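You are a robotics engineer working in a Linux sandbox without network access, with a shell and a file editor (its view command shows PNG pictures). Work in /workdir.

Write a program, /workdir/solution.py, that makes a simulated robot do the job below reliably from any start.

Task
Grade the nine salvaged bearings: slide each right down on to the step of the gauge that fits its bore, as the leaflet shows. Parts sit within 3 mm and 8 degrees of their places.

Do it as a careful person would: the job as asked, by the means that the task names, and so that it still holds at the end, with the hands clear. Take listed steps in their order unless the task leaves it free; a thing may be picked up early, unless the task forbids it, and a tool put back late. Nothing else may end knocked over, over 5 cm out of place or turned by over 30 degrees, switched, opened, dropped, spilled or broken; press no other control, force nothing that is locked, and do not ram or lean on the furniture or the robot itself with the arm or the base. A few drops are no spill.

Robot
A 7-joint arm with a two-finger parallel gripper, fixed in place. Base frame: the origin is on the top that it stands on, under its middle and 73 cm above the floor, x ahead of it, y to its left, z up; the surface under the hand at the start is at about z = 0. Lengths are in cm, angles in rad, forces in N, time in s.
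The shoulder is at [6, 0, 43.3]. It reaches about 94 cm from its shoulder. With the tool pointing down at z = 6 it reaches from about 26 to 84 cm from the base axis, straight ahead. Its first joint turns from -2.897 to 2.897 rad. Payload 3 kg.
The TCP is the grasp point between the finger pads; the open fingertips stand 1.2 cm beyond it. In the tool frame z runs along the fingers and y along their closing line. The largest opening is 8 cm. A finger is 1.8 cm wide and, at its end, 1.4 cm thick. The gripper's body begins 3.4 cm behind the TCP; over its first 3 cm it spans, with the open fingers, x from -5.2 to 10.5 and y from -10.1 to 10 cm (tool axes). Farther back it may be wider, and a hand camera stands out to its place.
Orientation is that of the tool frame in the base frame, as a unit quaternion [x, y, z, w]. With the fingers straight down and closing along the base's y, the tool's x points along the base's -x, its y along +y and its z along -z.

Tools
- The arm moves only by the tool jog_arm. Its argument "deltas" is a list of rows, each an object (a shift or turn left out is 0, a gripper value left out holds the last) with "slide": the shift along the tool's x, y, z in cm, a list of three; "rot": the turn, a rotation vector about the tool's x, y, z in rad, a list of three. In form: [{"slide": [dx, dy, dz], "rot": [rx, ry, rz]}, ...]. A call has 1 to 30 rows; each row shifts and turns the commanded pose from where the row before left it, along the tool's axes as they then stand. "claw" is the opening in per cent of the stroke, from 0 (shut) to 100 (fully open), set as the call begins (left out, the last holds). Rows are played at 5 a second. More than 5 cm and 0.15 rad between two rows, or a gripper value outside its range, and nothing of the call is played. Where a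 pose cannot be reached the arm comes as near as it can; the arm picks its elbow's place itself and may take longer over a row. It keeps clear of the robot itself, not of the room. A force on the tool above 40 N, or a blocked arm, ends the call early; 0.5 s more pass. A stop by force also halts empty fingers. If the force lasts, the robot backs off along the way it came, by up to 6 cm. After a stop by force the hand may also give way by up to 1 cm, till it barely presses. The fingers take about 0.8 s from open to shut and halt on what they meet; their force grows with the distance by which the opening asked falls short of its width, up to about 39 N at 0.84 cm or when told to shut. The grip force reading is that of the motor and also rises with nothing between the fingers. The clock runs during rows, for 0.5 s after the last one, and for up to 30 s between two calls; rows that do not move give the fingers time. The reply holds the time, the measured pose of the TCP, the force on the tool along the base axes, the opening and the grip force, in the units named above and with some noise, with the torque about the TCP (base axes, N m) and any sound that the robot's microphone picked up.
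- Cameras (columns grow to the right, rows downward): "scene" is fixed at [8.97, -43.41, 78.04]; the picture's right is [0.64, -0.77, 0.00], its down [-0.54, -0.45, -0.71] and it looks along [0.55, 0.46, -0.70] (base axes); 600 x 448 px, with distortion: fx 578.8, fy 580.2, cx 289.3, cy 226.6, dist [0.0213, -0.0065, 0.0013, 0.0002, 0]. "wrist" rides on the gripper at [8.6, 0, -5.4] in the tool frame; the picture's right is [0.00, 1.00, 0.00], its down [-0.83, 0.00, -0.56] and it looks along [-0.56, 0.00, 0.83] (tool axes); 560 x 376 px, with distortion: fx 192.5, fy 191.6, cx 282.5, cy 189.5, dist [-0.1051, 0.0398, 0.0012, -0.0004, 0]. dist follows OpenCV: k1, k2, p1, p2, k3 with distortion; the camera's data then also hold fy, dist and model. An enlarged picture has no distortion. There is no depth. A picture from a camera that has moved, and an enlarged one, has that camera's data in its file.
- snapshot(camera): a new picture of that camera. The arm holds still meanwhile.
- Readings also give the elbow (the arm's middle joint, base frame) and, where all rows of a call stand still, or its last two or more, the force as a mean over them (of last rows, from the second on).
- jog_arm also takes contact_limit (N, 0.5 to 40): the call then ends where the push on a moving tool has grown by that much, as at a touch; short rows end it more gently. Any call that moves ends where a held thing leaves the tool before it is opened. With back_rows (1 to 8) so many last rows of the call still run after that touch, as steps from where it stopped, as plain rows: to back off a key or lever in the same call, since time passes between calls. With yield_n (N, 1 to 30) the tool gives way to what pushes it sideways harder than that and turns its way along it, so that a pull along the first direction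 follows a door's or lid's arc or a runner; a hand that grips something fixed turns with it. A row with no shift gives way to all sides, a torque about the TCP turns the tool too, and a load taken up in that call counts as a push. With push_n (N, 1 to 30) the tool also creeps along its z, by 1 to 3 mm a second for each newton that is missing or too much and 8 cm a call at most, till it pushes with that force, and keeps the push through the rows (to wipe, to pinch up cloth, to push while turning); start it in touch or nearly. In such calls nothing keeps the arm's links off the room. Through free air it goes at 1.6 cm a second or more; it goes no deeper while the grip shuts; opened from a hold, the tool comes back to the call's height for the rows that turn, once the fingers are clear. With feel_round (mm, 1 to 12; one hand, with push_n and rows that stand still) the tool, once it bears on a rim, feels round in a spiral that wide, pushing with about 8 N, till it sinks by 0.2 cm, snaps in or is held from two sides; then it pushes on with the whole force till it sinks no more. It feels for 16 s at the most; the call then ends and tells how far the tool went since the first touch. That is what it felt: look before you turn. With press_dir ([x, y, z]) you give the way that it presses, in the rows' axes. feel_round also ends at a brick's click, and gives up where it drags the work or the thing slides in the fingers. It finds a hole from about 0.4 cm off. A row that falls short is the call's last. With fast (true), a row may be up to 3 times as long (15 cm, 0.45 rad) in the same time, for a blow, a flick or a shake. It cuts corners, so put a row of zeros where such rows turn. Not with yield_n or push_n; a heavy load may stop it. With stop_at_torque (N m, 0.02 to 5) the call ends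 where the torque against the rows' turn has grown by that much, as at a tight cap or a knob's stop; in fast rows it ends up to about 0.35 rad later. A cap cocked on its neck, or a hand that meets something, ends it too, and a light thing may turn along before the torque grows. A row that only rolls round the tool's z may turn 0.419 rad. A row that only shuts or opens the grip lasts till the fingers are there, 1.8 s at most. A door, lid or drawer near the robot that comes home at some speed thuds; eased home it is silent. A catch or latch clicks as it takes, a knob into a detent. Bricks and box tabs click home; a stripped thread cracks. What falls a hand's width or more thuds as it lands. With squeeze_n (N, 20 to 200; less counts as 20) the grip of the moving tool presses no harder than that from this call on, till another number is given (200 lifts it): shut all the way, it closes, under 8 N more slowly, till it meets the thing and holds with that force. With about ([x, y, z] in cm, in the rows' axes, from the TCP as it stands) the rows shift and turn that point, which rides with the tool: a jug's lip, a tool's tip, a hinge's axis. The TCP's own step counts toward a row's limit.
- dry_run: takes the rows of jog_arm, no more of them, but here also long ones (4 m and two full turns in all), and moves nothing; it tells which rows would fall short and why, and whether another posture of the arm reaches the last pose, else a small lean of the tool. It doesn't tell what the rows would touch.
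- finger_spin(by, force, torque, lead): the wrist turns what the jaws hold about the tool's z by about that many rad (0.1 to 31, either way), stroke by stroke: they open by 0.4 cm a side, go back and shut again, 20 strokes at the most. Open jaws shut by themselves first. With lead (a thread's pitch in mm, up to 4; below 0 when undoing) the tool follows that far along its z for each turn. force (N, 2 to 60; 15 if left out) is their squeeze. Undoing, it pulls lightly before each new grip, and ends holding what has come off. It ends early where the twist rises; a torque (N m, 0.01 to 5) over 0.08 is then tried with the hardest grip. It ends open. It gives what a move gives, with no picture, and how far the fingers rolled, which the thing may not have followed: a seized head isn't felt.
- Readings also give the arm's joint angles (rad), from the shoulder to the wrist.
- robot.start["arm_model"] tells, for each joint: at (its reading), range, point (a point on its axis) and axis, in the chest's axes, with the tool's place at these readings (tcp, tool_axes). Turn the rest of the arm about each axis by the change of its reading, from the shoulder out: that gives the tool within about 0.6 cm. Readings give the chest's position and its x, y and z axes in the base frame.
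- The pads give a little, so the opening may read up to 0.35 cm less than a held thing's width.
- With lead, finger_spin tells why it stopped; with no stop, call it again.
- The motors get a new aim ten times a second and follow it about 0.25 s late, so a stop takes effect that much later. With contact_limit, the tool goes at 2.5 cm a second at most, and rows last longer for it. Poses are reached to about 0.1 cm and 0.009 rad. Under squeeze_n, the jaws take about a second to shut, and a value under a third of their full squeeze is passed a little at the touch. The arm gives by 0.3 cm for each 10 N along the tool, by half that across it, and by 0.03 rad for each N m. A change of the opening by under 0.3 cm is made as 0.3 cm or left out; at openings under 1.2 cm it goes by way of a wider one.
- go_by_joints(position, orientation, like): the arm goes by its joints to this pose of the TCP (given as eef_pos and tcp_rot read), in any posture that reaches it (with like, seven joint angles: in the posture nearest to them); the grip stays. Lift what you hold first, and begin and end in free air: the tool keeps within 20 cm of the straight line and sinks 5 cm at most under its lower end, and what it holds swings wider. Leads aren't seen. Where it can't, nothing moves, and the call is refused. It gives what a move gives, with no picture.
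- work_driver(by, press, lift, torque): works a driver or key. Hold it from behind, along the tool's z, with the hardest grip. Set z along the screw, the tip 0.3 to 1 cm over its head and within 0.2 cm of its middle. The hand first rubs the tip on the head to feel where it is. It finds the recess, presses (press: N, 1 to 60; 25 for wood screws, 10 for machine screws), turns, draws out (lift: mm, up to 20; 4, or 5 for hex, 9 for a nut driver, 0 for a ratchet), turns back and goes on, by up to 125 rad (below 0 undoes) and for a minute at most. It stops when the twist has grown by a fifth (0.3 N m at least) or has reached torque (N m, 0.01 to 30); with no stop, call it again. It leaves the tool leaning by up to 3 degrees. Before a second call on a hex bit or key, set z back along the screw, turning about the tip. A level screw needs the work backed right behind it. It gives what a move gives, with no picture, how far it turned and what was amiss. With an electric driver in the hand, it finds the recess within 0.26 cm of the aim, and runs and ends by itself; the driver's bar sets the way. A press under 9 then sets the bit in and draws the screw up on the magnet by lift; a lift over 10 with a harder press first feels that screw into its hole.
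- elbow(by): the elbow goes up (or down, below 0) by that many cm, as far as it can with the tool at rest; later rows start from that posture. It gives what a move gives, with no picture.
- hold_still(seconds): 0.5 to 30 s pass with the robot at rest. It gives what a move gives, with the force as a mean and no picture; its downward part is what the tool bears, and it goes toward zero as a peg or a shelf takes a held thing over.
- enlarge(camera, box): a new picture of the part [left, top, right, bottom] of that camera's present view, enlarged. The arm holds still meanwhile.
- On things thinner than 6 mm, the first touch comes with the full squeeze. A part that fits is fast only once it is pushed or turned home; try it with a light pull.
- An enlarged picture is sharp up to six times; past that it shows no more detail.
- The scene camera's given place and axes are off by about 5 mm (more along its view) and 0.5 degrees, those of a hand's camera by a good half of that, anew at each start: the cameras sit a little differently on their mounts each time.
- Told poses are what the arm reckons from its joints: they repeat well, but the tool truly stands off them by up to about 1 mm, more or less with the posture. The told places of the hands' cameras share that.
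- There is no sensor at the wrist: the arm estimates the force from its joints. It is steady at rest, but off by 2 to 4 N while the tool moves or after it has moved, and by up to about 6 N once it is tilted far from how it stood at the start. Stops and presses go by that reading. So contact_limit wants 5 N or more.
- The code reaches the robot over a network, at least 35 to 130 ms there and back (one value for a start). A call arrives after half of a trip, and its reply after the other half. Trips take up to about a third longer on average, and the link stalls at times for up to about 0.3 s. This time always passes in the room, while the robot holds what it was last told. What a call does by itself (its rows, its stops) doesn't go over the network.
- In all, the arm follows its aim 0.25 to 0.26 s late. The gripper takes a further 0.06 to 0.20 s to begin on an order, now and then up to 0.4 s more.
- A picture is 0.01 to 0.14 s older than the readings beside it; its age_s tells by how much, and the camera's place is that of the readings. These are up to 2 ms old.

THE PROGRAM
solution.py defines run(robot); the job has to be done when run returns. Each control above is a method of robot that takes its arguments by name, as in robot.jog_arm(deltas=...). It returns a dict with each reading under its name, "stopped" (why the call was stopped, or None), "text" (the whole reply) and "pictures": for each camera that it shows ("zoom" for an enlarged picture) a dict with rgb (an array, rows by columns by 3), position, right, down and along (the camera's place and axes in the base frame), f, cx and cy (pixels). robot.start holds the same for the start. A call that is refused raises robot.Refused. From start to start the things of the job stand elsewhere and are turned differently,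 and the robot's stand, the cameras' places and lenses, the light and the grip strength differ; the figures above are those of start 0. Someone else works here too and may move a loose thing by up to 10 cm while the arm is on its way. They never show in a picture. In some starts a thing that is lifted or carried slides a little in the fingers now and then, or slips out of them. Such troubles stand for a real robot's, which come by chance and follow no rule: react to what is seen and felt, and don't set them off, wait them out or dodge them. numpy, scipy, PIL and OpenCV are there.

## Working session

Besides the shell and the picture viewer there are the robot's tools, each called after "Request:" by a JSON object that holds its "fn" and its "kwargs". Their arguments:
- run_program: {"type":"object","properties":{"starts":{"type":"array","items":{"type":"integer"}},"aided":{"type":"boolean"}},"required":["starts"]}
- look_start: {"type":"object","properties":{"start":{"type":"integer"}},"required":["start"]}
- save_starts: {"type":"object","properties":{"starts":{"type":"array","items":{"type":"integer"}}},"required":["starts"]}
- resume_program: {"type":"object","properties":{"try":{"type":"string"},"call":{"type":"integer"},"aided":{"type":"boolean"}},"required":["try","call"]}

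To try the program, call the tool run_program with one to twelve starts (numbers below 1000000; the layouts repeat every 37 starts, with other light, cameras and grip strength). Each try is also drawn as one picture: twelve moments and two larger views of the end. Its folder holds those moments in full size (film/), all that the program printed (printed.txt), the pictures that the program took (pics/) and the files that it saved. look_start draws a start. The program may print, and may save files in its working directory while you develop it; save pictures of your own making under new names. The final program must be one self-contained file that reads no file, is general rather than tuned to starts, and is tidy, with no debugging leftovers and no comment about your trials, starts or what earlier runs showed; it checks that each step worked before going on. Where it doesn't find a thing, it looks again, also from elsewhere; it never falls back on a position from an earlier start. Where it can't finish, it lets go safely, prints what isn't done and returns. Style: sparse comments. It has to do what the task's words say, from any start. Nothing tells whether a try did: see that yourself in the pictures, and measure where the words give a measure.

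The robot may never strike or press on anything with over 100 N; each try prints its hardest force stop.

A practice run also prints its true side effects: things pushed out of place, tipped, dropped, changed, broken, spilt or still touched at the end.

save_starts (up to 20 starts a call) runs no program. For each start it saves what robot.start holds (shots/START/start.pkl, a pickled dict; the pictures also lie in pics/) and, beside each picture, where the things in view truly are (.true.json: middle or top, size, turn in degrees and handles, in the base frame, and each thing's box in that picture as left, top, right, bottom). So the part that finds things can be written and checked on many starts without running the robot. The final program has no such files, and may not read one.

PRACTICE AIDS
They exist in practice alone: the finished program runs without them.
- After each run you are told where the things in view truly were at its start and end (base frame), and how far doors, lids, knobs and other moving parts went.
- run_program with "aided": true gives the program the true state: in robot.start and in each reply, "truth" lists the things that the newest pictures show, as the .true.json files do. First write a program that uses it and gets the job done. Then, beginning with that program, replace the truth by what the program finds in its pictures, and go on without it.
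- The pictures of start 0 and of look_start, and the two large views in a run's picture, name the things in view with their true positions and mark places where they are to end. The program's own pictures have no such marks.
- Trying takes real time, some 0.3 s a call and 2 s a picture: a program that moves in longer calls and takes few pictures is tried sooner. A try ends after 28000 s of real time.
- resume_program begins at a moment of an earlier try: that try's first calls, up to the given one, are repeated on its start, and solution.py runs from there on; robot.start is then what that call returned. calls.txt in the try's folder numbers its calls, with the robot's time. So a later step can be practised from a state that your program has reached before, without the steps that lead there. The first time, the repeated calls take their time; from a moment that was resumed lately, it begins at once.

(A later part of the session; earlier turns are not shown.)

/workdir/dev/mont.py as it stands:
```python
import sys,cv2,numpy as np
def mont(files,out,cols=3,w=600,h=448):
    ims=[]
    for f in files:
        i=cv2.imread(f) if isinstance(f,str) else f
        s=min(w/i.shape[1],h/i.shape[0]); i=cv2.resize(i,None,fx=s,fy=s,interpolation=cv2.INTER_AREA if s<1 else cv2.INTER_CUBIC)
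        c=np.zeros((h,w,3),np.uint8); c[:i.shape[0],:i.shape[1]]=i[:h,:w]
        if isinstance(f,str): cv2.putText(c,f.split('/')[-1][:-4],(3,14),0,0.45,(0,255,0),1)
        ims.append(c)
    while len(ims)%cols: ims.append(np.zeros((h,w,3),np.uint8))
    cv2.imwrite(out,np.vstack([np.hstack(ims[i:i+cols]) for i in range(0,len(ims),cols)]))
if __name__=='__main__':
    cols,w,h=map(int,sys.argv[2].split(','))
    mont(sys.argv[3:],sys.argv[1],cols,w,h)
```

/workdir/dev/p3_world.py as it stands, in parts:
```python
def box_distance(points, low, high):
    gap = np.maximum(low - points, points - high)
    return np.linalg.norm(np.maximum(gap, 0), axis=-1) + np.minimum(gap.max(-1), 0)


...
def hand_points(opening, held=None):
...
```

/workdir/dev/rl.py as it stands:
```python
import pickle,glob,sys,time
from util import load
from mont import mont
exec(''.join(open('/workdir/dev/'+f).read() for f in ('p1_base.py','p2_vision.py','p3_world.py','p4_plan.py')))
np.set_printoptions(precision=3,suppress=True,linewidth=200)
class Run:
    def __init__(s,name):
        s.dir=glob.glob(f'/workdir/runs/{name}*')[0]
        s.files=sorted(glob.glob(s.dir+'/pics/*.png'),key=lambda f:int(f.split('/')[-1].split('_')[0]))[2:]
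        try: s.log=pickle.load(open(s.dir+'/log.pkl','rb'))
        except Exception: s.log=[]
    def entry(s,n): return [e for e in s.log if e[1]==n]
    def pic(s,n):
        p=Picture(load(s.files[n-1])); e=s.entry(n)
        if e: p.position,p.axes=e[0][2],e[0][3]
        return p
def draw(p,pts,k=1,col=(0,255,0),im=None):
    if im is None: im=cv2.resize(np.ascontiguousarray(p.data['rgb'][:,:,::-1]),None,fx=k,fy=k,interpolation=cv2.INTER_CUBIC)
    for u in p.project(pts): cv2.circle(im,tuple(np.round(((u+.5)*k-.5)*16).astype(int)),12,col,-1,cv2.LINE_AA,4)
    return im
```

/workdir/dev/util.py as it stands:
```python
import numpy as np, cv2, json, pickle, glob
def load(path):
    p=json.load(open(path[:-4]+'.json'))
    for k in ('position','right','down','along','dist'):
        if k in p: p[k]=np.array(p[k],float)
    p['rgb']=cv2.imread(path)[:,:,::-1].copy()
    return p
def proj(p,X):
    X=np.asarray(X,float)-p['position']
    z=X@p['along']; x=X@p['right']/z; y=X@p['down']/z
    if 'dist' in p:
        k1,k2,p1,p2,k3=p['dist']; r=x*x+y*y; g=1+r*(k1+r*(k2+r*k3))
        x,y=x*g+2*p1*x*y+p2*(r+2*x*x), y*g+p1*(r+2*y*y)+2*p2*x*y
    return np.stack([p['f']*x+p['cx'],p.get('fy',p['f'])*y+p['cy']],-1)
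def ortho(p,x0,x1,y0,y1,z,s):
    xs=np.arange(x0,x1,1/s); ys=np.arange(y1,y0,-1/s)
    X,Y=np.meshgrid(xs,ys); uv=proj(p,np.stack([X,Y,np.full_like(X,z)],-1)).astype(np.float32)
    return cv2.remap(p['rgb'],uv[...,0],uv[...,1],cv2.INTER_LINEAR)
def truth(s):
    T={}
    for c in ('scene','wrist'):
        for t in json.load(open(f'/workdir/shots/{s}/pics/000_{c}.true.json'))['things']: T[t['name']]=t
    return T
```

```bash
cd /workdir/dev; cat > /tmp/v.py <<'E'
import sys,re; sys.path.insert(0,'/workdir/dev')
from rl import *
np.set_printoptions(precision=1)
H=hand_points(4.6)
for az,dh,pitch,P,i,why,short in pickle.load(open('/workdir/runs/011_start0/probe.pkl','rb')):
    p,R=P[i]; d=np.array([np.cos(az),np.sin(az),0]); p=p+d*short
    C=p+H[:,:3]@R.T
    pl=box_distance(C,np.array([-19,-13,7]),np.array([15,21.5,10]))-H[:,3]
    r=np.hypot(C[:,0]-6,C[:,1])-H[:,3]
    hi=np.where(C[:,2]>10,r,99); lo=np.where(C[:,2]<10,r,99)
    print(round(np.degrees(az)),dh,pitch,p[:2],why[4:22],'plate %.1f'%pl.min(),H[pl.argmin(),:3],'r_hi %.1f'%hi.min(),'z %.0f'%C[hi.argmin(),2],H[hi.argmin(),:3],'r_lo %.1f'%lo.min())
E
python3 /tmp/v.py
```

```text
0 0 25 [22.4  0. ] arm would meet the plate 0.7 [ 9.4 -1.3 -4.9] r_hi 8.2 z 11 [11.   0.  -4.9] r_lo 11.1
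0 0 35 [20.7  0. ] arm would meet the plate 1.3 [ 9.4 -1.3 -4.9] r_hi 8.2 z 12 [11.   0.  -4.9] r_lo 13.5
0 0 45 [18.9  0. ] arm would meet the plate 1.8 [ 7.8 -1.3 -4.9] r_hi 8.3 z 13 [11.   0.  -4.9] r_lo 11.6
0 0 55 [16.7  0. ] arm would meet the plate 1.4 [ 7.8 -1.3 -4.9] r_hi 8.1 z 14 [11.   0.  -4.9] r_lo 9.5
0 0 70 [13.9  0. ] arm would meet the plate 1.0 [ 7.8 -1.3 -4.9] r_hi 8.4 z 14 [11.   0.  -4.9] r_lo 6.9
0 35 25 [22.  0.] arm would meet the plate 0.8 [ 9.4  1.3 -4.9] r_hi 9.1 z 11 [11.   1.3 -4.9] r_lo 11.0
0 35 35 [20.1  0. ] arm would meet the plate -0.2 [ 2.1 10.2 -4.6] r_hi 8.3 z 12 [11.   1.3 -4.9] r_lo 11.0
0 35 45 [18.9  0. ] arm would meet the plate 0.0 [ 2.1 10.2 -4.6] r_hi 8.4 z 13 [11.   1.3 -4.9] r_lo 9.8
0 35 55 [17.2  0. ] arm would meet the plate -0.5 [ 2.1 10.2 -6.5] r_hi 8.3 z 14 [11.   1.3 -4.9] r_lo 8.1
0 35 70 [14.7  0. ] arm would meet the plate -0.8 [ 2.6 10.2 -8.5] r_hi 8.5 z 14 [11.   1.3 -4.9] r_lo 5.8
0 -35 25 [21.4  0. ] arm would meet the plate 0.3 [ 9.4 -1.3 -4.9] r_hi 8.6 z 11 [11.  -1.3 -4.9] r_lo 10.4
0 -35 35 [20.5  0. ] arm would meet the plate 0.2 [  2.1 -10.2  -4.6] r_hi 8.7 z 12 [11.  -1.3 -4.9] r_lo 11.4
0 -35 45 [19.  0.] arm would meet the plate 0.0 [  2.1 -10.2  -4.6] r_hi 8.5 z 13 [11.  -1.3 -4.9] r_lo 9.9
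0 -35 55 [17.5  0. ] arm would meet the plate -0.2 [  2.1 -10.2  -6.5] r_hi 8.6 z 14 [11.  -1.3 -4.9] r_lo 8.4
0 -35 70 [14.9  0. ] arm would meet the plate -0.6 [  2.6 -10.2  -8.5] r_hi 8.7 z 14 [11.  -1.3 -4.9] r_lo 6.0
0 70 25 [24.  0.] arm would meet the plate -0.5 [ 2.1 10.2 -6.5] r_hi 9.5 z 11 [ 2.6 10.2 -8.5] r_lo 8.9
0 70 35 [23.8  0. ] arm would meet the plate -0.3 [ 2.1 10.2 -6.5] r_hi 10.5 z 10 [ 2.6 10.2 -8.5] r_lo 9.2
0 70 45 [23.2  0. ] arm would meet the plate -0.6 [ 2.1 10.2 -6.5] r_hi 12.7 z 12 [  2.6  10.2 -11. ] r_lo 9.2
0 70 55 [22.8  0. ] arm would meet the plate -0.6 [ 2.1 10.2 -6.5] r_hi 13.9 z 10 [  2.6  10.2 -11. ] r_lo 9.3
0 70 70 [20.8  0. ] arm would meet the plate -1.1 [  2.6  10.2 -11. ] r_hi 13.6 z 14 [11.   1.3 -4.9] r_lo 8.4
-25 0 25 [21.7 -4.4] arm would meet the plate 0.2 [ 9.4 -1.3 -4.9] r_hi 8.0 z 11 [11.  -1.3 -4.9] r_lo 10.9
-25 0 35 [20.2 -3.7] arm would meet the plate 1.1 [ 9.4 -1.3 -4.9] r_hi 8.1 z 12 [11.  -1.3 -4.9] r_lo 13.1
-25 0 45 [18.5 -2.9] arm would meet the plate 0.6 [  2.1 -10.2  -4.6] r_hi 8.1 z 13 [11.  -1.3 -4.9] r_lo 11.1
-25 0 55 [16.6 -2. ] arm would meet the plate 0.4 [  2.1 -10.2  -4.6] r_hi 8.0 z 14 [11.  -1.3 -4.9] r_lo 9.0
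-25 0 70 [14.  -0.8] arm would meet the plate 0.6 [  2.1 -10.2  -6.5] r_hi 8.2 z 14 [11.  -1.3 -4.9] r_lo 6.1
-25 35 25 [21.  -4.1] arm would meet the plate 0.1 [ 9.4 -1.3 -4.9] r_hi 7.8 z 11 [11.   1.3 -4.9] r_lo 10.2
-25 35 35 [20.  -3.6] arm would meet the plate 1.0 [ 7.8  1.3 -4.9] r_hi 8.1 z 12 [11.   1.3 -4.9] r_lo 11.9
-25 35 45 [18.5 -2.9] arm would meet the plate 1.3 [ 7.8  1.3 -4.9] r_hi 8.1 z 13 [11.   1.3 -4.9] r_lo 10.4
-25 35 55 [16.8 -2.1] arm would meet the plate 1.3 [ 7.8  1.3 -4.9] r_hi 8.1 z 14 [11.   1.3 -4.9] r_lo 8.8
-25 35 70 [14.2 -0.9] arm would meet the plate 1.0 [ 7.8  1.3 -4.9] r_hi 8.5 z 14 [11.   1.3 -4.9] r_lo 6.5
-25 -35 25 [23.2 -5.1] arm would meet the plate -0.4 [  2.1 -10.2  -6.5] r_hi 11.9 z 11 [11.  -1.3 -4.9] r_lo 13.0
-25 -35 35 [22.8 -4.9] arm would meet the plate -0.3 [  2.1 -10.2  -6.5] r_hi 12.2 z 12 [11.  -1.3 -4.9] r_lo 13.2
-25 -35 45 [22.2 -4.6] arm would meet the plate -0.3 [  2.1 -10.2  -6.5] r_hi 12.7 z 13 [11.  -1.3 -4.9] r_lo 13.3
-25 -35 55 [21.6 -4.4] arm would meet the plate -0.2 [  2.1 -10.2  -6.5] r_hi 13.4 z 14 [11.  -1.3 -4.9] r_lo 12.6
-25 -35 70 [19.1 -3.2] arm would meet the plate 0.6 [  2.1 -10.2  -6.5] r_hi 13.0 z 14 [11.  -1.3 -4.9] r_lo 10.0
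-25 70 25 [21.5 -4.3] arm would meet the plate -0.4 [ 2.1 10.2 -6.5] r_hi 9.4 z 11 [ 2.6 10.2 -8.5] r_lo 8.6
-25 70 35 [20.9 -4. ] arm would meet the plate -0.2 [ 2.1 10.2 -4.6] r_hi 10.4 z 10 [ 2.6 10.2 -8.5] r_lo 8.7
-25 70 45 [20.1 -3.6] arm would meet the plate -0.2 [ 2.1 10.2 -6.5] r_hi 11.3 z 13 [11.   1.3 -4.9] r_lo 8.8
-25 70 55 [19.1 -3.2] arm would meet the plate -0.5 [ 2.1 10.2 -6.5] r_hi 10.9 z 14 [11.   1.3 -4.9] r_lo 8.8
-25 70 70 [15.8 -1.6] arm would meet the plate -0.9 [ 2.6 10.2 -8.5] r_hi 9.2 z 14 [11.   1.3 -4.9] r_lo 6.2
25 0 25 [18.5 12.9] arm would meet the plate -0.6 [ 7.8 -1.3 -4.9] r_hi 10.0 z 11 [11.  -1.3 -4.9] r_lo 12.6
25 0 35 [17.6 12.5] arm would meet the plate -0.2 [ 2.1  8.2 -4.6] r_hi 10.6 z 12 [11.  -1.3 -4.9] r_lo 14.6
25 0 45 [16.7 12.1] arm would meet the plate 0.0 [ 2.1  8.2 -4.6] r_hi 11.4 z 13 [11.  -1.3 -4.9] r_lo 13.6
25 0 55 [15.3 11.4] arm would meet the plate 0.4 [ 2.1  8.2 -6.5] r_hi 11.8 z 14 [11.  -1.3 -4.9] r_lo 12.1
25 0 70 [11.4  9.6] arm would meet the plate -0.9 [ 2.6  7.6 -8.5] r_hi 10.7 z 14 [11.  -1.3 -4.9] r_lo 7.9
25 35 25 [23.1 15.1] arm would meet the plate -0.5 [ 2.1 10.2 -6.5] r_hi 14.7 z 11 [11.   1.3 -4.9] r_lo 17.4
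25 35 35 [22.7 14.9] arm would meet the plate -0.2 [ 2.1 10.2 -4.6] r_hi 15.8 z 12 [11.   1.3 -4.9] r_lo 20.1
25 35 45 [22.  14.6] arm would meet the plate 0.0 [ 2.1 10.2 -4.6] r_hi 16.9 z 13 [11.   1.3 -4.9] r_lo 19.4
25 35 55 [20.8 14. ] arm would meet the plate 0.4 [ 2.1  8.2 -4.6] r_hi 17.5 z 14 [11.   1.3 -4.9] r_lo 18.1
25 35 70 [16.3 11.9] arm would meet the plate -0.1 [ 2.6  7.6 -8.5] r_hi 16.1 z 14 [11.   1.3 -4.9] r_lo 14.0
25 -35 25 [16.2 11.9] arm would meet the plate -0.6 [ 7.8 -1.3 -4.9] r_hi 9.3 z 11 [  2.6 -10.2  -8.5] r_lo 8.5
25 -35 35 [15.3 11.4] arm would meet the plate -0.2 [  2.1 -10.2  -4.6] r_hi 9.8 z 10 [  2.6 -10.2  -8.5] r_lo 8.1
25 -35 45 [14.4 11. ] arm would meet the plate 0.0 [  2.1 -10.2  -4.6] r_hi 10.9 z 13 [11.  -1.3 -4.9] r_lo 7.8
25 -35 55 [13.2 10.4] arm would meet the plate 0.2 [  2.1 -10.2  -6.5] r_hi 10.3 z 14 [11.  -1.3 -4.9] r_lo 7.1
25 -35 70 [11.2  9.5] arm would meet the plate 0.3 [ 7.   0.  -8.1] r_hi 9.6 z 14 [11.  -1.3 -4.9] r_lo 6.0
25 70 25 [25.5 16.2] arm would meet the plate -0.7 [-2.6 10.2 -8.5] r_hi 18.4 z 11 [ 2.6 10.2 -8.5] r_lo 17.7
25 70 35 [25.7 16.3] arm would meet the plate -0.4 [ 0.  10.2 -8.5] r_hi 19.8 z 10 [ 2.6 10.2 -8.5] r_lo 18.4
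25 70 45 [25.7 16.3] arm would meet the plate -0.5 [ 0.  10.2 -8.5] r_hi 21.9 z 13 [11.   1.3 -4.9] r_lo 18.9
25 70 55 [25.7 16.3] arm would meet the plate -0.5 [ 2.6 10.2 -8.5] r_hi 22.9 z 14 [11.   1.3 -4.9] r_lo 19.5
25 70 70 [23. 15.] arm would meet the plate -0.8 [ 2.6 10.2 -8.5] r_hi 21.8 z 14 [11.   1.3 -4.9] r_lo 17.8
80 0 25 [ 5.  23.3] arm would meet the plate -0.6 [ 7.8 -1.3 -4.9] r_hi 15.0 z 11 [11.  -1.3 -4.9] r_lo 17.8
80 0 35 [ 4.8 22.4] arm would meet the plate -0.2 [  2.1 -10.2  -4.6] r_hi 15.8 z 12 [11.  -1.3 -4.9] r_lo 20.4
80 0 45 [ 4.7 21.5] arm would meet the plate 0.0 [  2.1 -10.2  -4.6] r_hi 16.7 z 13 [11.  -1.3 -4.9] r_lo 19.5
80 0 55 [ 4.4 20. ] arm would meet the plate 0.4 [  2.1 -10.2  -4.6] r_hi 17.2 z 14 [11.  -1.3 -4.9] r_lo 18.0
80 0 70 [ 3.9 16.9] arm would meet the plate -0.1 [ 7.   0.  -8.1] r_hi 17.3 z 14 [11.  -1.3 -4.9] r_lo 14.9
80 35 25 [ 5.4 25.4] arm would meet the plate -0.6 [ 7.8  0.  -4.9] r_hi 17.5 z 11 [11.   1.3 -4.9] r_lo 20.0
80 35 35 [ 5.2 24.7] arm would meet the plate -0.2 [ 2.1 10.2 -4.6] r_hi 18.3 z 12 [11.   1.3 -4.9] r_lo 22.2
80 35 45 [ 5.1 23.7] arm would meet the plate 0.0 [ 2.1 10.2 -4.6] r_hi 19.0 z 13 [11.   1.3 -4.9] r_lo 21.2
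80 35 55 [ 4.8 22.4] arm would meet the plate 0.0 [ 2.1 10.2 -6.5] r_hi 19.5 z 14 [11.   1.3 -4.9] r_lo 19.8
80 35 70 [ 4.1 18.3] arm would meet the plate -0.9 [ 2.6 10.2 -8.5] r_hi 18.6 z 14 [11.   1.3 -4.9] r_lo 16.1
80 -35 25 [ 5.9 28.5] arm would meet the plate -0.3 [  2.1 -10.2  -4.6] r_hi 22.2 z 11 [11.  -1.3 -4.9] r_lo 22.2
80 -35 35 [ 5.8 27.8] arm would meet the plate -0.2 [  2.1 -10.2  -4.6] r_hi 22.5 z 12 [11.  -1.3 -4.9] r_lo 22.1
80 -35 45 [ 5.6 27. ] arm would meet the plate 0.0 [  2.1 -10.2  -4.6] r_hi 22.9 z 13 [11.  -1.3 -4.9] r_lo 21.9
80 -35 55 [ 5.5 26. ] arm would meet the plate 0.4 [  2.1 -10.2  -6.5] r_hi 23.2 z 14 [11.  -1.3 -4.9] r_lo 21.5
80 -35 70 [ 4.7 21.9] arm would meet the plate -0.3 [ 2.6 -7.6 -8.5] r_hi 21.3 z 14 [11.  -1.3 -4.9] r_lo 18.2
80 70 25 [ 6.2 30.1] arm would meet the plate -0.3 [ 2.1 10.2 -4.6] r_hi 22.2 z 11 [ 2.6 10.2 -8.5] r_lo 21.6
80 70 35 [ 6.1 29.8] arm would meet the plate -0.2 [ 2.1 10.2 -4.6] r_hi 23.0 z 10 [ 2.6 10.2 -8.5] r_lo 21.8
80 70 45 [ 6.  29.2] arm would meet the plate 0.0 [ 2.1 10.2 -4.6] r_hi 24.9 z 12 [  2.6  10.2 -11. ] r_lo 21.7
80 70 55 [ 5.9 28.3] arm would meet the plate -0.3 [ 2.1 10.2 -6.5] r_hi 25.5 z 10 [  2.6  10.2 -11. ] r_lo 21.3
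80 70 70 [ 5.4 25.8] arm would meet the plate -0.9 [ 2.6 10.2 -8.5] r_hi 24.9 z 14 [11.   1.3 -4.9] r_lo 19.8
-85 0 25 [  7.  -15.6] arm would meet the plate -0.6 [ 7.8 -1.3 -4.9] r_hi 7.4 z 11 [11.   0.  -4.9] r_lo 10.3
-85 0 35 [  6.9 -13.8] arm would meet the plate 0.2 [ 7.8 -1.3 -4.9] r_hi 7.3 z 12 [11.   0.  -4.9] r_lo 12.5
-85 0 45 [  6.7 -11.9] arm would meet the plate 0.0 [ 2.1  8.2 -4.6] r_hi 7.3 z 13 [11.   0.  -4.9] r_lo 10.6
-85 0 55 [  6.6 -11.1] arm would meet the plate 0.4 [ 2.1  8.2 -4.6] r_hi 8.5 z 14 [11.   0.  -4.9] r_lo 9.8
-85 0 70 [  6.7 -11.5] arm would meet the plate 0.8 [ 7.8  1.3 -4.9] r_hi 12.1 z 14 [11.   0.  -4.9] r_lo 10.3
-85 35 25 [  7.3 -18.7] arm would meet the plate -0.1 [ 2.1 10.2 -4.6] r_hi 11.8 z 11 [11.   1.3 -4.9] r_lo 13.7
-85 35 35 [  7.2 -17.7] arm would meet the plate -0.1 [ 2.1  8.2 -4.6] r_hi 11.9 z 12 [11.   1.3 -4.9] r_lo 14.6
-85 35 45 [  7.1 -16.5] arm would meet the plate 0.0 [ 2.1  8.2 -4.6] r_hi 12.1 z 13 [11.   1.3 -4.9] r_lo 13.3
-85 35 55 [  7.  -14.8] arm would meet the plate 0.4 [ 2.1  6.1 -4.6] r_hi 11.9 z 14 [11.   1.3 -4.9] r_lo 11.6
-85 35 70 [  6.6 -10.5] arm would meet the plate -0.4 [ 2.6  5.1 -8.5] r_hi 10.2 z 14 [11.   1.3 -4.9] r_lo 7.5
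-85 -35 25 [  7.2 -17.7] arm would meet the plate -0.6 [ 7.8 -1.3 -4.9] r_hi 10.7 z 11 [11.  -1.3 -4.9] r_lo 12.7
-85 -35 35 [  7.2 -17. ] arm would meet the plate -0.2 [  2.1 -10.2  -4.6] r_hi 11.1 z 12 [11.  -1.3 -4.9] r_lo 14.0
-85 -35 45 [  7.1 -16.1] arm would meet the plate 0.0 [  2.1 -10.2  -4.6] r_hi 11.6 z 13 [11.  -1.3 -4.9] r_lo 13.0
-85 -35 55 [  7. -15.] arm would meet the plate 0.2 [  2.1 -10.2  -6.5] r_hi 12.1 z 14 [11.  -1.3 -4.9] r_lo 11.9
-85 -35 70 [  6.8 -13.3] arm would meet the plate 0.6 [  2.1 -10.2  -6.5] r_hi 13.1 z 14 [11.  -1.3 -4.9] r_lo 10.3
-85 70 25 [  7.6 -22.6] arm would meet the plate -0.3 [ 2.1 10.2 -6.5] r_hi 13.6 z 11 [ 2.6 10.2 -8.5] r_lo 13.2
-85 70 35 [  7.6 -22.5] arm would meet the plate -0.2 [ 2.1 10.2 -4.6] r_hi 14.5 z 10 [ 2.6 10.2 -8.5] r_lo 13.5
-85 70 45 [  7.6 -22.1] arm would meet the plate -0.2 [ 2.1 10.2 -6.5] r_hi 16.5 z 12 [  2.6  10.2 -11. ] r_lo 13.5
-85 70 55 [  7.6 -21.6] arm would meet the plate -0.5 [ 2.1 10.2 -6.5] r_hi 17.3 z 10 [  2.6  10.2 -11. ] r_lo 13.5
-85 70 70 [  6.9 -14.2] arm would meet the plate -0.4 [ 2.6  5.1 -8.5] r_hi 13.0 z 14 [11.   1.3 -4.9] r_lo 7.8
```

View /workdir/runs/011_start0/film.png

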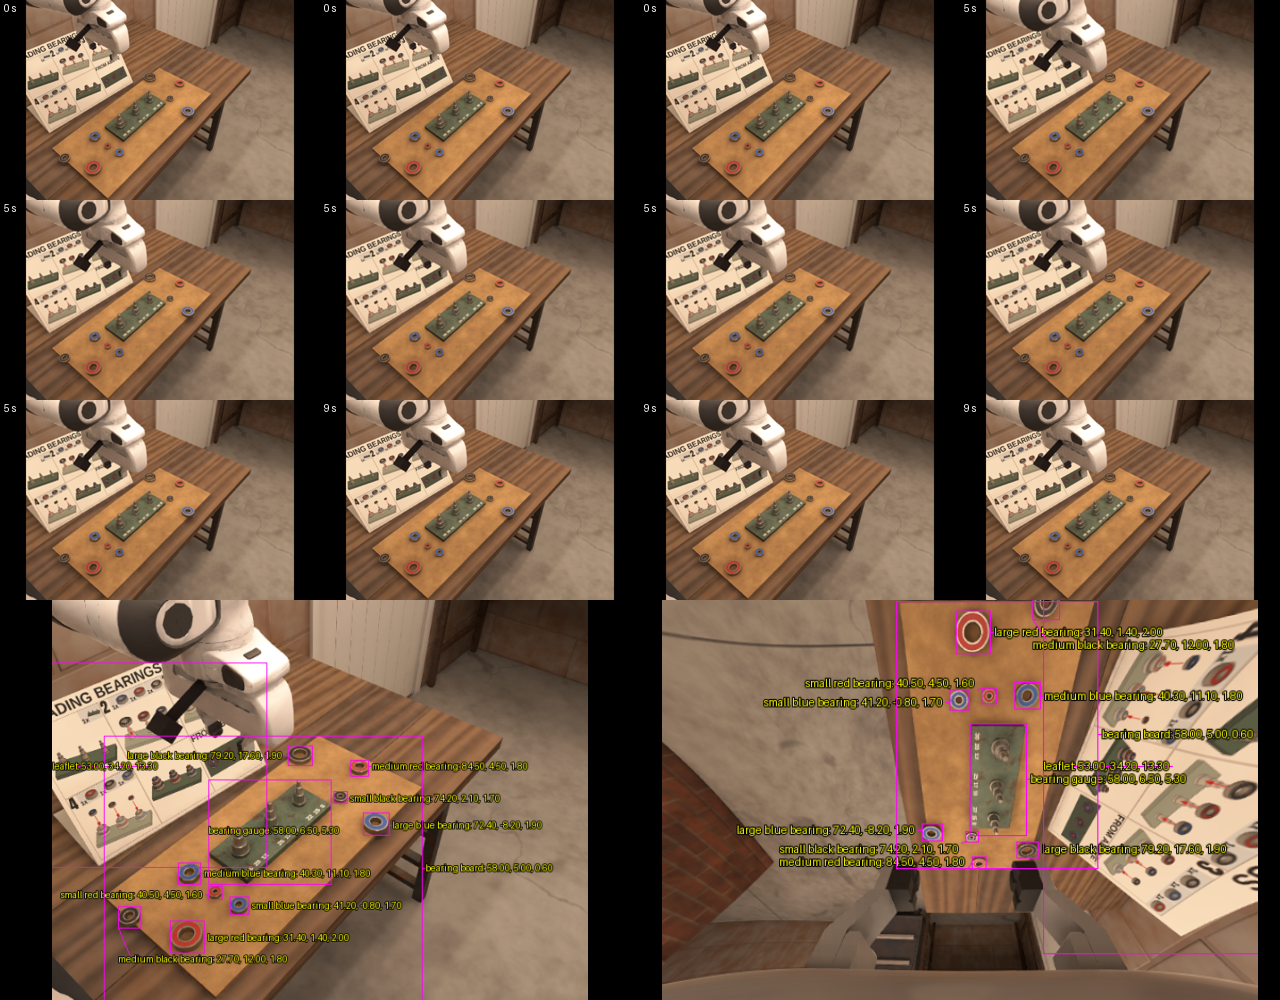

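```bash
cd /workdir/dev; ls -la; wc -l p*.py; cat build.sh; cat p1_base.py
```

```text
total 132
drwxr-xr-x 2 agent agent  4096 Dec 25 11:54 .
drwxr-xr-x 7 agent agent  4096 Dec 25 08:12 ..
-rw-r--r-- 1 agent agent  2514 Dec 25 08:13 base.py
-rwxr-xr-x 1 agent agent   420 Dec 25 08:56 build.sh
-rw-r--r-- 1 agent agent  3818 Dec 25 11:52 debug.py
-rw-r--r-- 1 agent agent  3847 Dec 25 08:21 fit2.py
-rw-r--r-- 1 agent agent  1375 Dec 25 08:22 fit3.py
-rw-r--r-- 1 agent agent  1227 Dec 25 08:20 fitmodel.py
-rw-r--r-- 1 agent agent  1238 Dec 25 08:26 kin.py
-rw-r--r-- 1 agent agent   176 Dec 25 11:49 m005.npy
-rw-r--r-- 1 agent agent   738 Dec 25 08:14 mont.py
-rw-r--r-- 1 agent agent  4046 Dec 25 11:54 p1_base.py
-rw-r--r-- 1 agent agent 17008 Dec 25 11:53 p2_vision.py
-rw-r--r-- 1 agent agent 11350 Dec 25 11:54 p3_world.py
-rw-r--r-- 1 agent agent  8966 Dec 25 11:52 p4_plan.py
-rw-r--r-- 1 agent agent 15499 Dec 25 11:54 p5_job.py
-rw-r--r-- 1 agent agent  1291 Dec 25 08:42 plotlay.py
-rw-r--r-- 1 agent agent  1388 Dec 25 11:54 probe.py
-rw-r--r-- 1 agent agent  1026 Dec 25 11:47 rl.py
-rw-r--r-- 1 agent agent   774 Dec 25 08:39 t_coarse.py
-rw-r--r-- 1 agent agent  2459 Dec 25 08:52 t_plan.py
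-rw-r--r-- 1 agent agent  1017 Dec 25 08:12 util.py
  118 p1_base.py
  334 p2_vision.py
  215 p3_world.py
  185 p4_plan.py
  337 p5_job.py
   20 plotlay.py
   23 probe.py
 1232 total
#!/bin/bash
cd /workdir/dev
python3 - "$@" <<'P'
import sys
parts=[open(f).read().strip('\n') for f in ('p1_base.py','p2_vision.py','p3_world.py','p4_plan.py','p5_job.py')]
s='\n\n\n'.join(parts)+'\n'
if 'debug' in sys.argv: s+=open('debug.py').read()
for a in sys.argv[1:]:
    if a.endswith('.py'): s+=open(a).read()
open('../solution.py','w').write(s); compile(s,'solution.py','exec'); print(s.count('\n'),'lines')
P
"""Grade nine bearings on the stepped gauge: large ones first, then medium, then small."""
import heapq
from collections import namedtuple
from contextlib import suppress
from itertools import islice

import cv2
import numpy as np
from scipy.optimize import least_squares
from scipy.spatial.transform import Rotation

Kind = namedtuple('Kind', 'name colour post step bore outer width')
Ring = namedtuple('Ring', 'kind top normal score')
Pose = namedtuple('Pose', 'position axes')
Plan = namedtuple('Plan', 'cost option joints poses')

# In the leaflet's order; bore and outer are radii (cm).
KINDS = [
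    Kind('large black', 'black', 0, 1, 1.50, 2.75, 1.3),
    Kind('large red', 'red', 1, 1, 1.25, 2.60, 1.5),
    Kind('large blue', 'blue', 2, 1, 1.10, 2.50, 1.4),
    Kind('medium red', 'red', 0, 2, 1.00, 2.10, 1.2),
    Kind('medium blue', 'blue', 1, 2, 0.85, 2.00, 1.2),
    Kind('medium black', 'black', 2, 2, 0.75, 1.75, 1.1),
    Kind('small blue', 'blue', 0, 3, 0.60, 1.60, 1.0),
    Kind('small black', 'black', 1, 3, 0.50, 1.50, 0.9),
    Kind('small red', 'red', 2, 3, 0.40, 1.20, 0.8),
]
BOARD = np.array([30.5, 14.5, 1.2])  # half length, half width, top
PLATE = np.array([12.5, 5.0, 2.8])
POST_PLACES = np.array([[-8.5, 0.5, 0], [0, 0.5, 0], [8.5, 0.5, 0]])
# For each post: the collar, then its three steps.
STEP_TOPS = np.array([[3.6, 5.6, 7.5, 9.2], [3.6, 5.8, 7.7, 9.3], [3.6, 5.7, 7.5, 9.0]])
STEP_RADII = np.array([[1.8, 1.5, 1.0, 0.6], [1.55, 1.25, 0.85, 0.5], [1.4, 1.1, 0.75, 0.4]]) - 0.018
CHAMFER = 0.12
LEAFLET_FACE = np.array([[-21, -9.65, 0], [21, -9.65, 0], [21, 4.4, 26.5], [-21, 4.4, 26.5]])

UP = np.array([0.0, 0.0, 1.0])
TOOL_DOWN = np.diag([-1.0, 1.0, -1.0])
# The wrist camera in the tool frame; the columns are its right, down and along.
CAMERA = Pose(np.array([8.62, 0, -5.4]), np.array([[0, -0.8269, -0.5623], [1, 0, 0], [0, -0.5623, 0.8269]]))

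TOUCH = 10  # N
# Side to look at the gauge from (rad), and distance.
CALIBRATION_VIEWS = [(-1.57, 30), (-1.57, 16), (1.57, 16), (2.3, 23), (-0.9, 21), (1.0, 26), (-2.3, 19)]
NUDGES = 0.08 * np.array([[0, 0, 0], [0, 0, 0], [1, 0, 0], [-1, 0, 0], [0, 1, 0], [0, -1, 0]])


class Retry(Exception):
    """A step did not work; look again and start it over."""


class Lost(Retry):
    """A thing is nowhere to be seen."""


def unit(v):
    return v / np.maximum(np.linalg.norm(v, axis=-1, keepdims=True), 1e-9)


def turn(vector):
    return Rotation.from_rotvec(vector).as_matrix()


def rotvec(matrix):
    return Rotation.from_matrix(matrix).as_rotvec()


def angle(a, b):
    return np.arccos(np.clip((unit(a) * unit(b)).sum(-1), -1, 1))


def tip_to(normal):
    """The smallest rotation that takes the z axis to the normal."""
    half = unit(normal + UP + [1e-7, 0, 0])
    return (2 * half[..., None] * half[..., None, :] - np.eye(3)) * [-1, -1, 1]


def hand_axes(heading, pitch):
    """Tool axes: pointing down, leant by pitch so that the camera rises, then turned about the vertical."""
    return turn(np.multiply.outer(heading, UP)) @ turn(np.multiply.outer(pitch, [0, 1, 0])) @ TOOL_DOWN


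def shifted(pose, shift):
    return Pose(pose.position + shift, pose.axes)


def ring_in_base(ring, tool):
    return ring._replace(top=tool.position + tool.axes @ ring.top, normal=tool.axes @ ring.normal)


def ring_in_tool(ring, tool):
    return ring._replace(top=(ring.top - tool.position) @ tool.axes, normal=ring.normal @ tool.axes)


def placed(pose, points):
    """Points of a thing that stands at pose = (x, y, yaw), in the base frame."""
    return np.asarray(points, float) @ turn(pose[2] * UP).T + [pose[0], pose[1], 0]


def local(pose, points):
    return (points - [pose[0], pose[1], 0]) @ turn(pose[2] * UP)


def spokes(count):
    a = np.linspace(0, 2 * np.pi, count, endpoint=False)
    return np.stack([np.cos(a), np.sin(a), 0 * a], 1)


def grid(*axes):
    return np.stack(np.meshgrid(*axes, indexing='ij'), -1).reshape(-1, len(axes))


def span(half, step):
    n = int(round(half / step))
    return np.arange(-n, n + 1) * step
```

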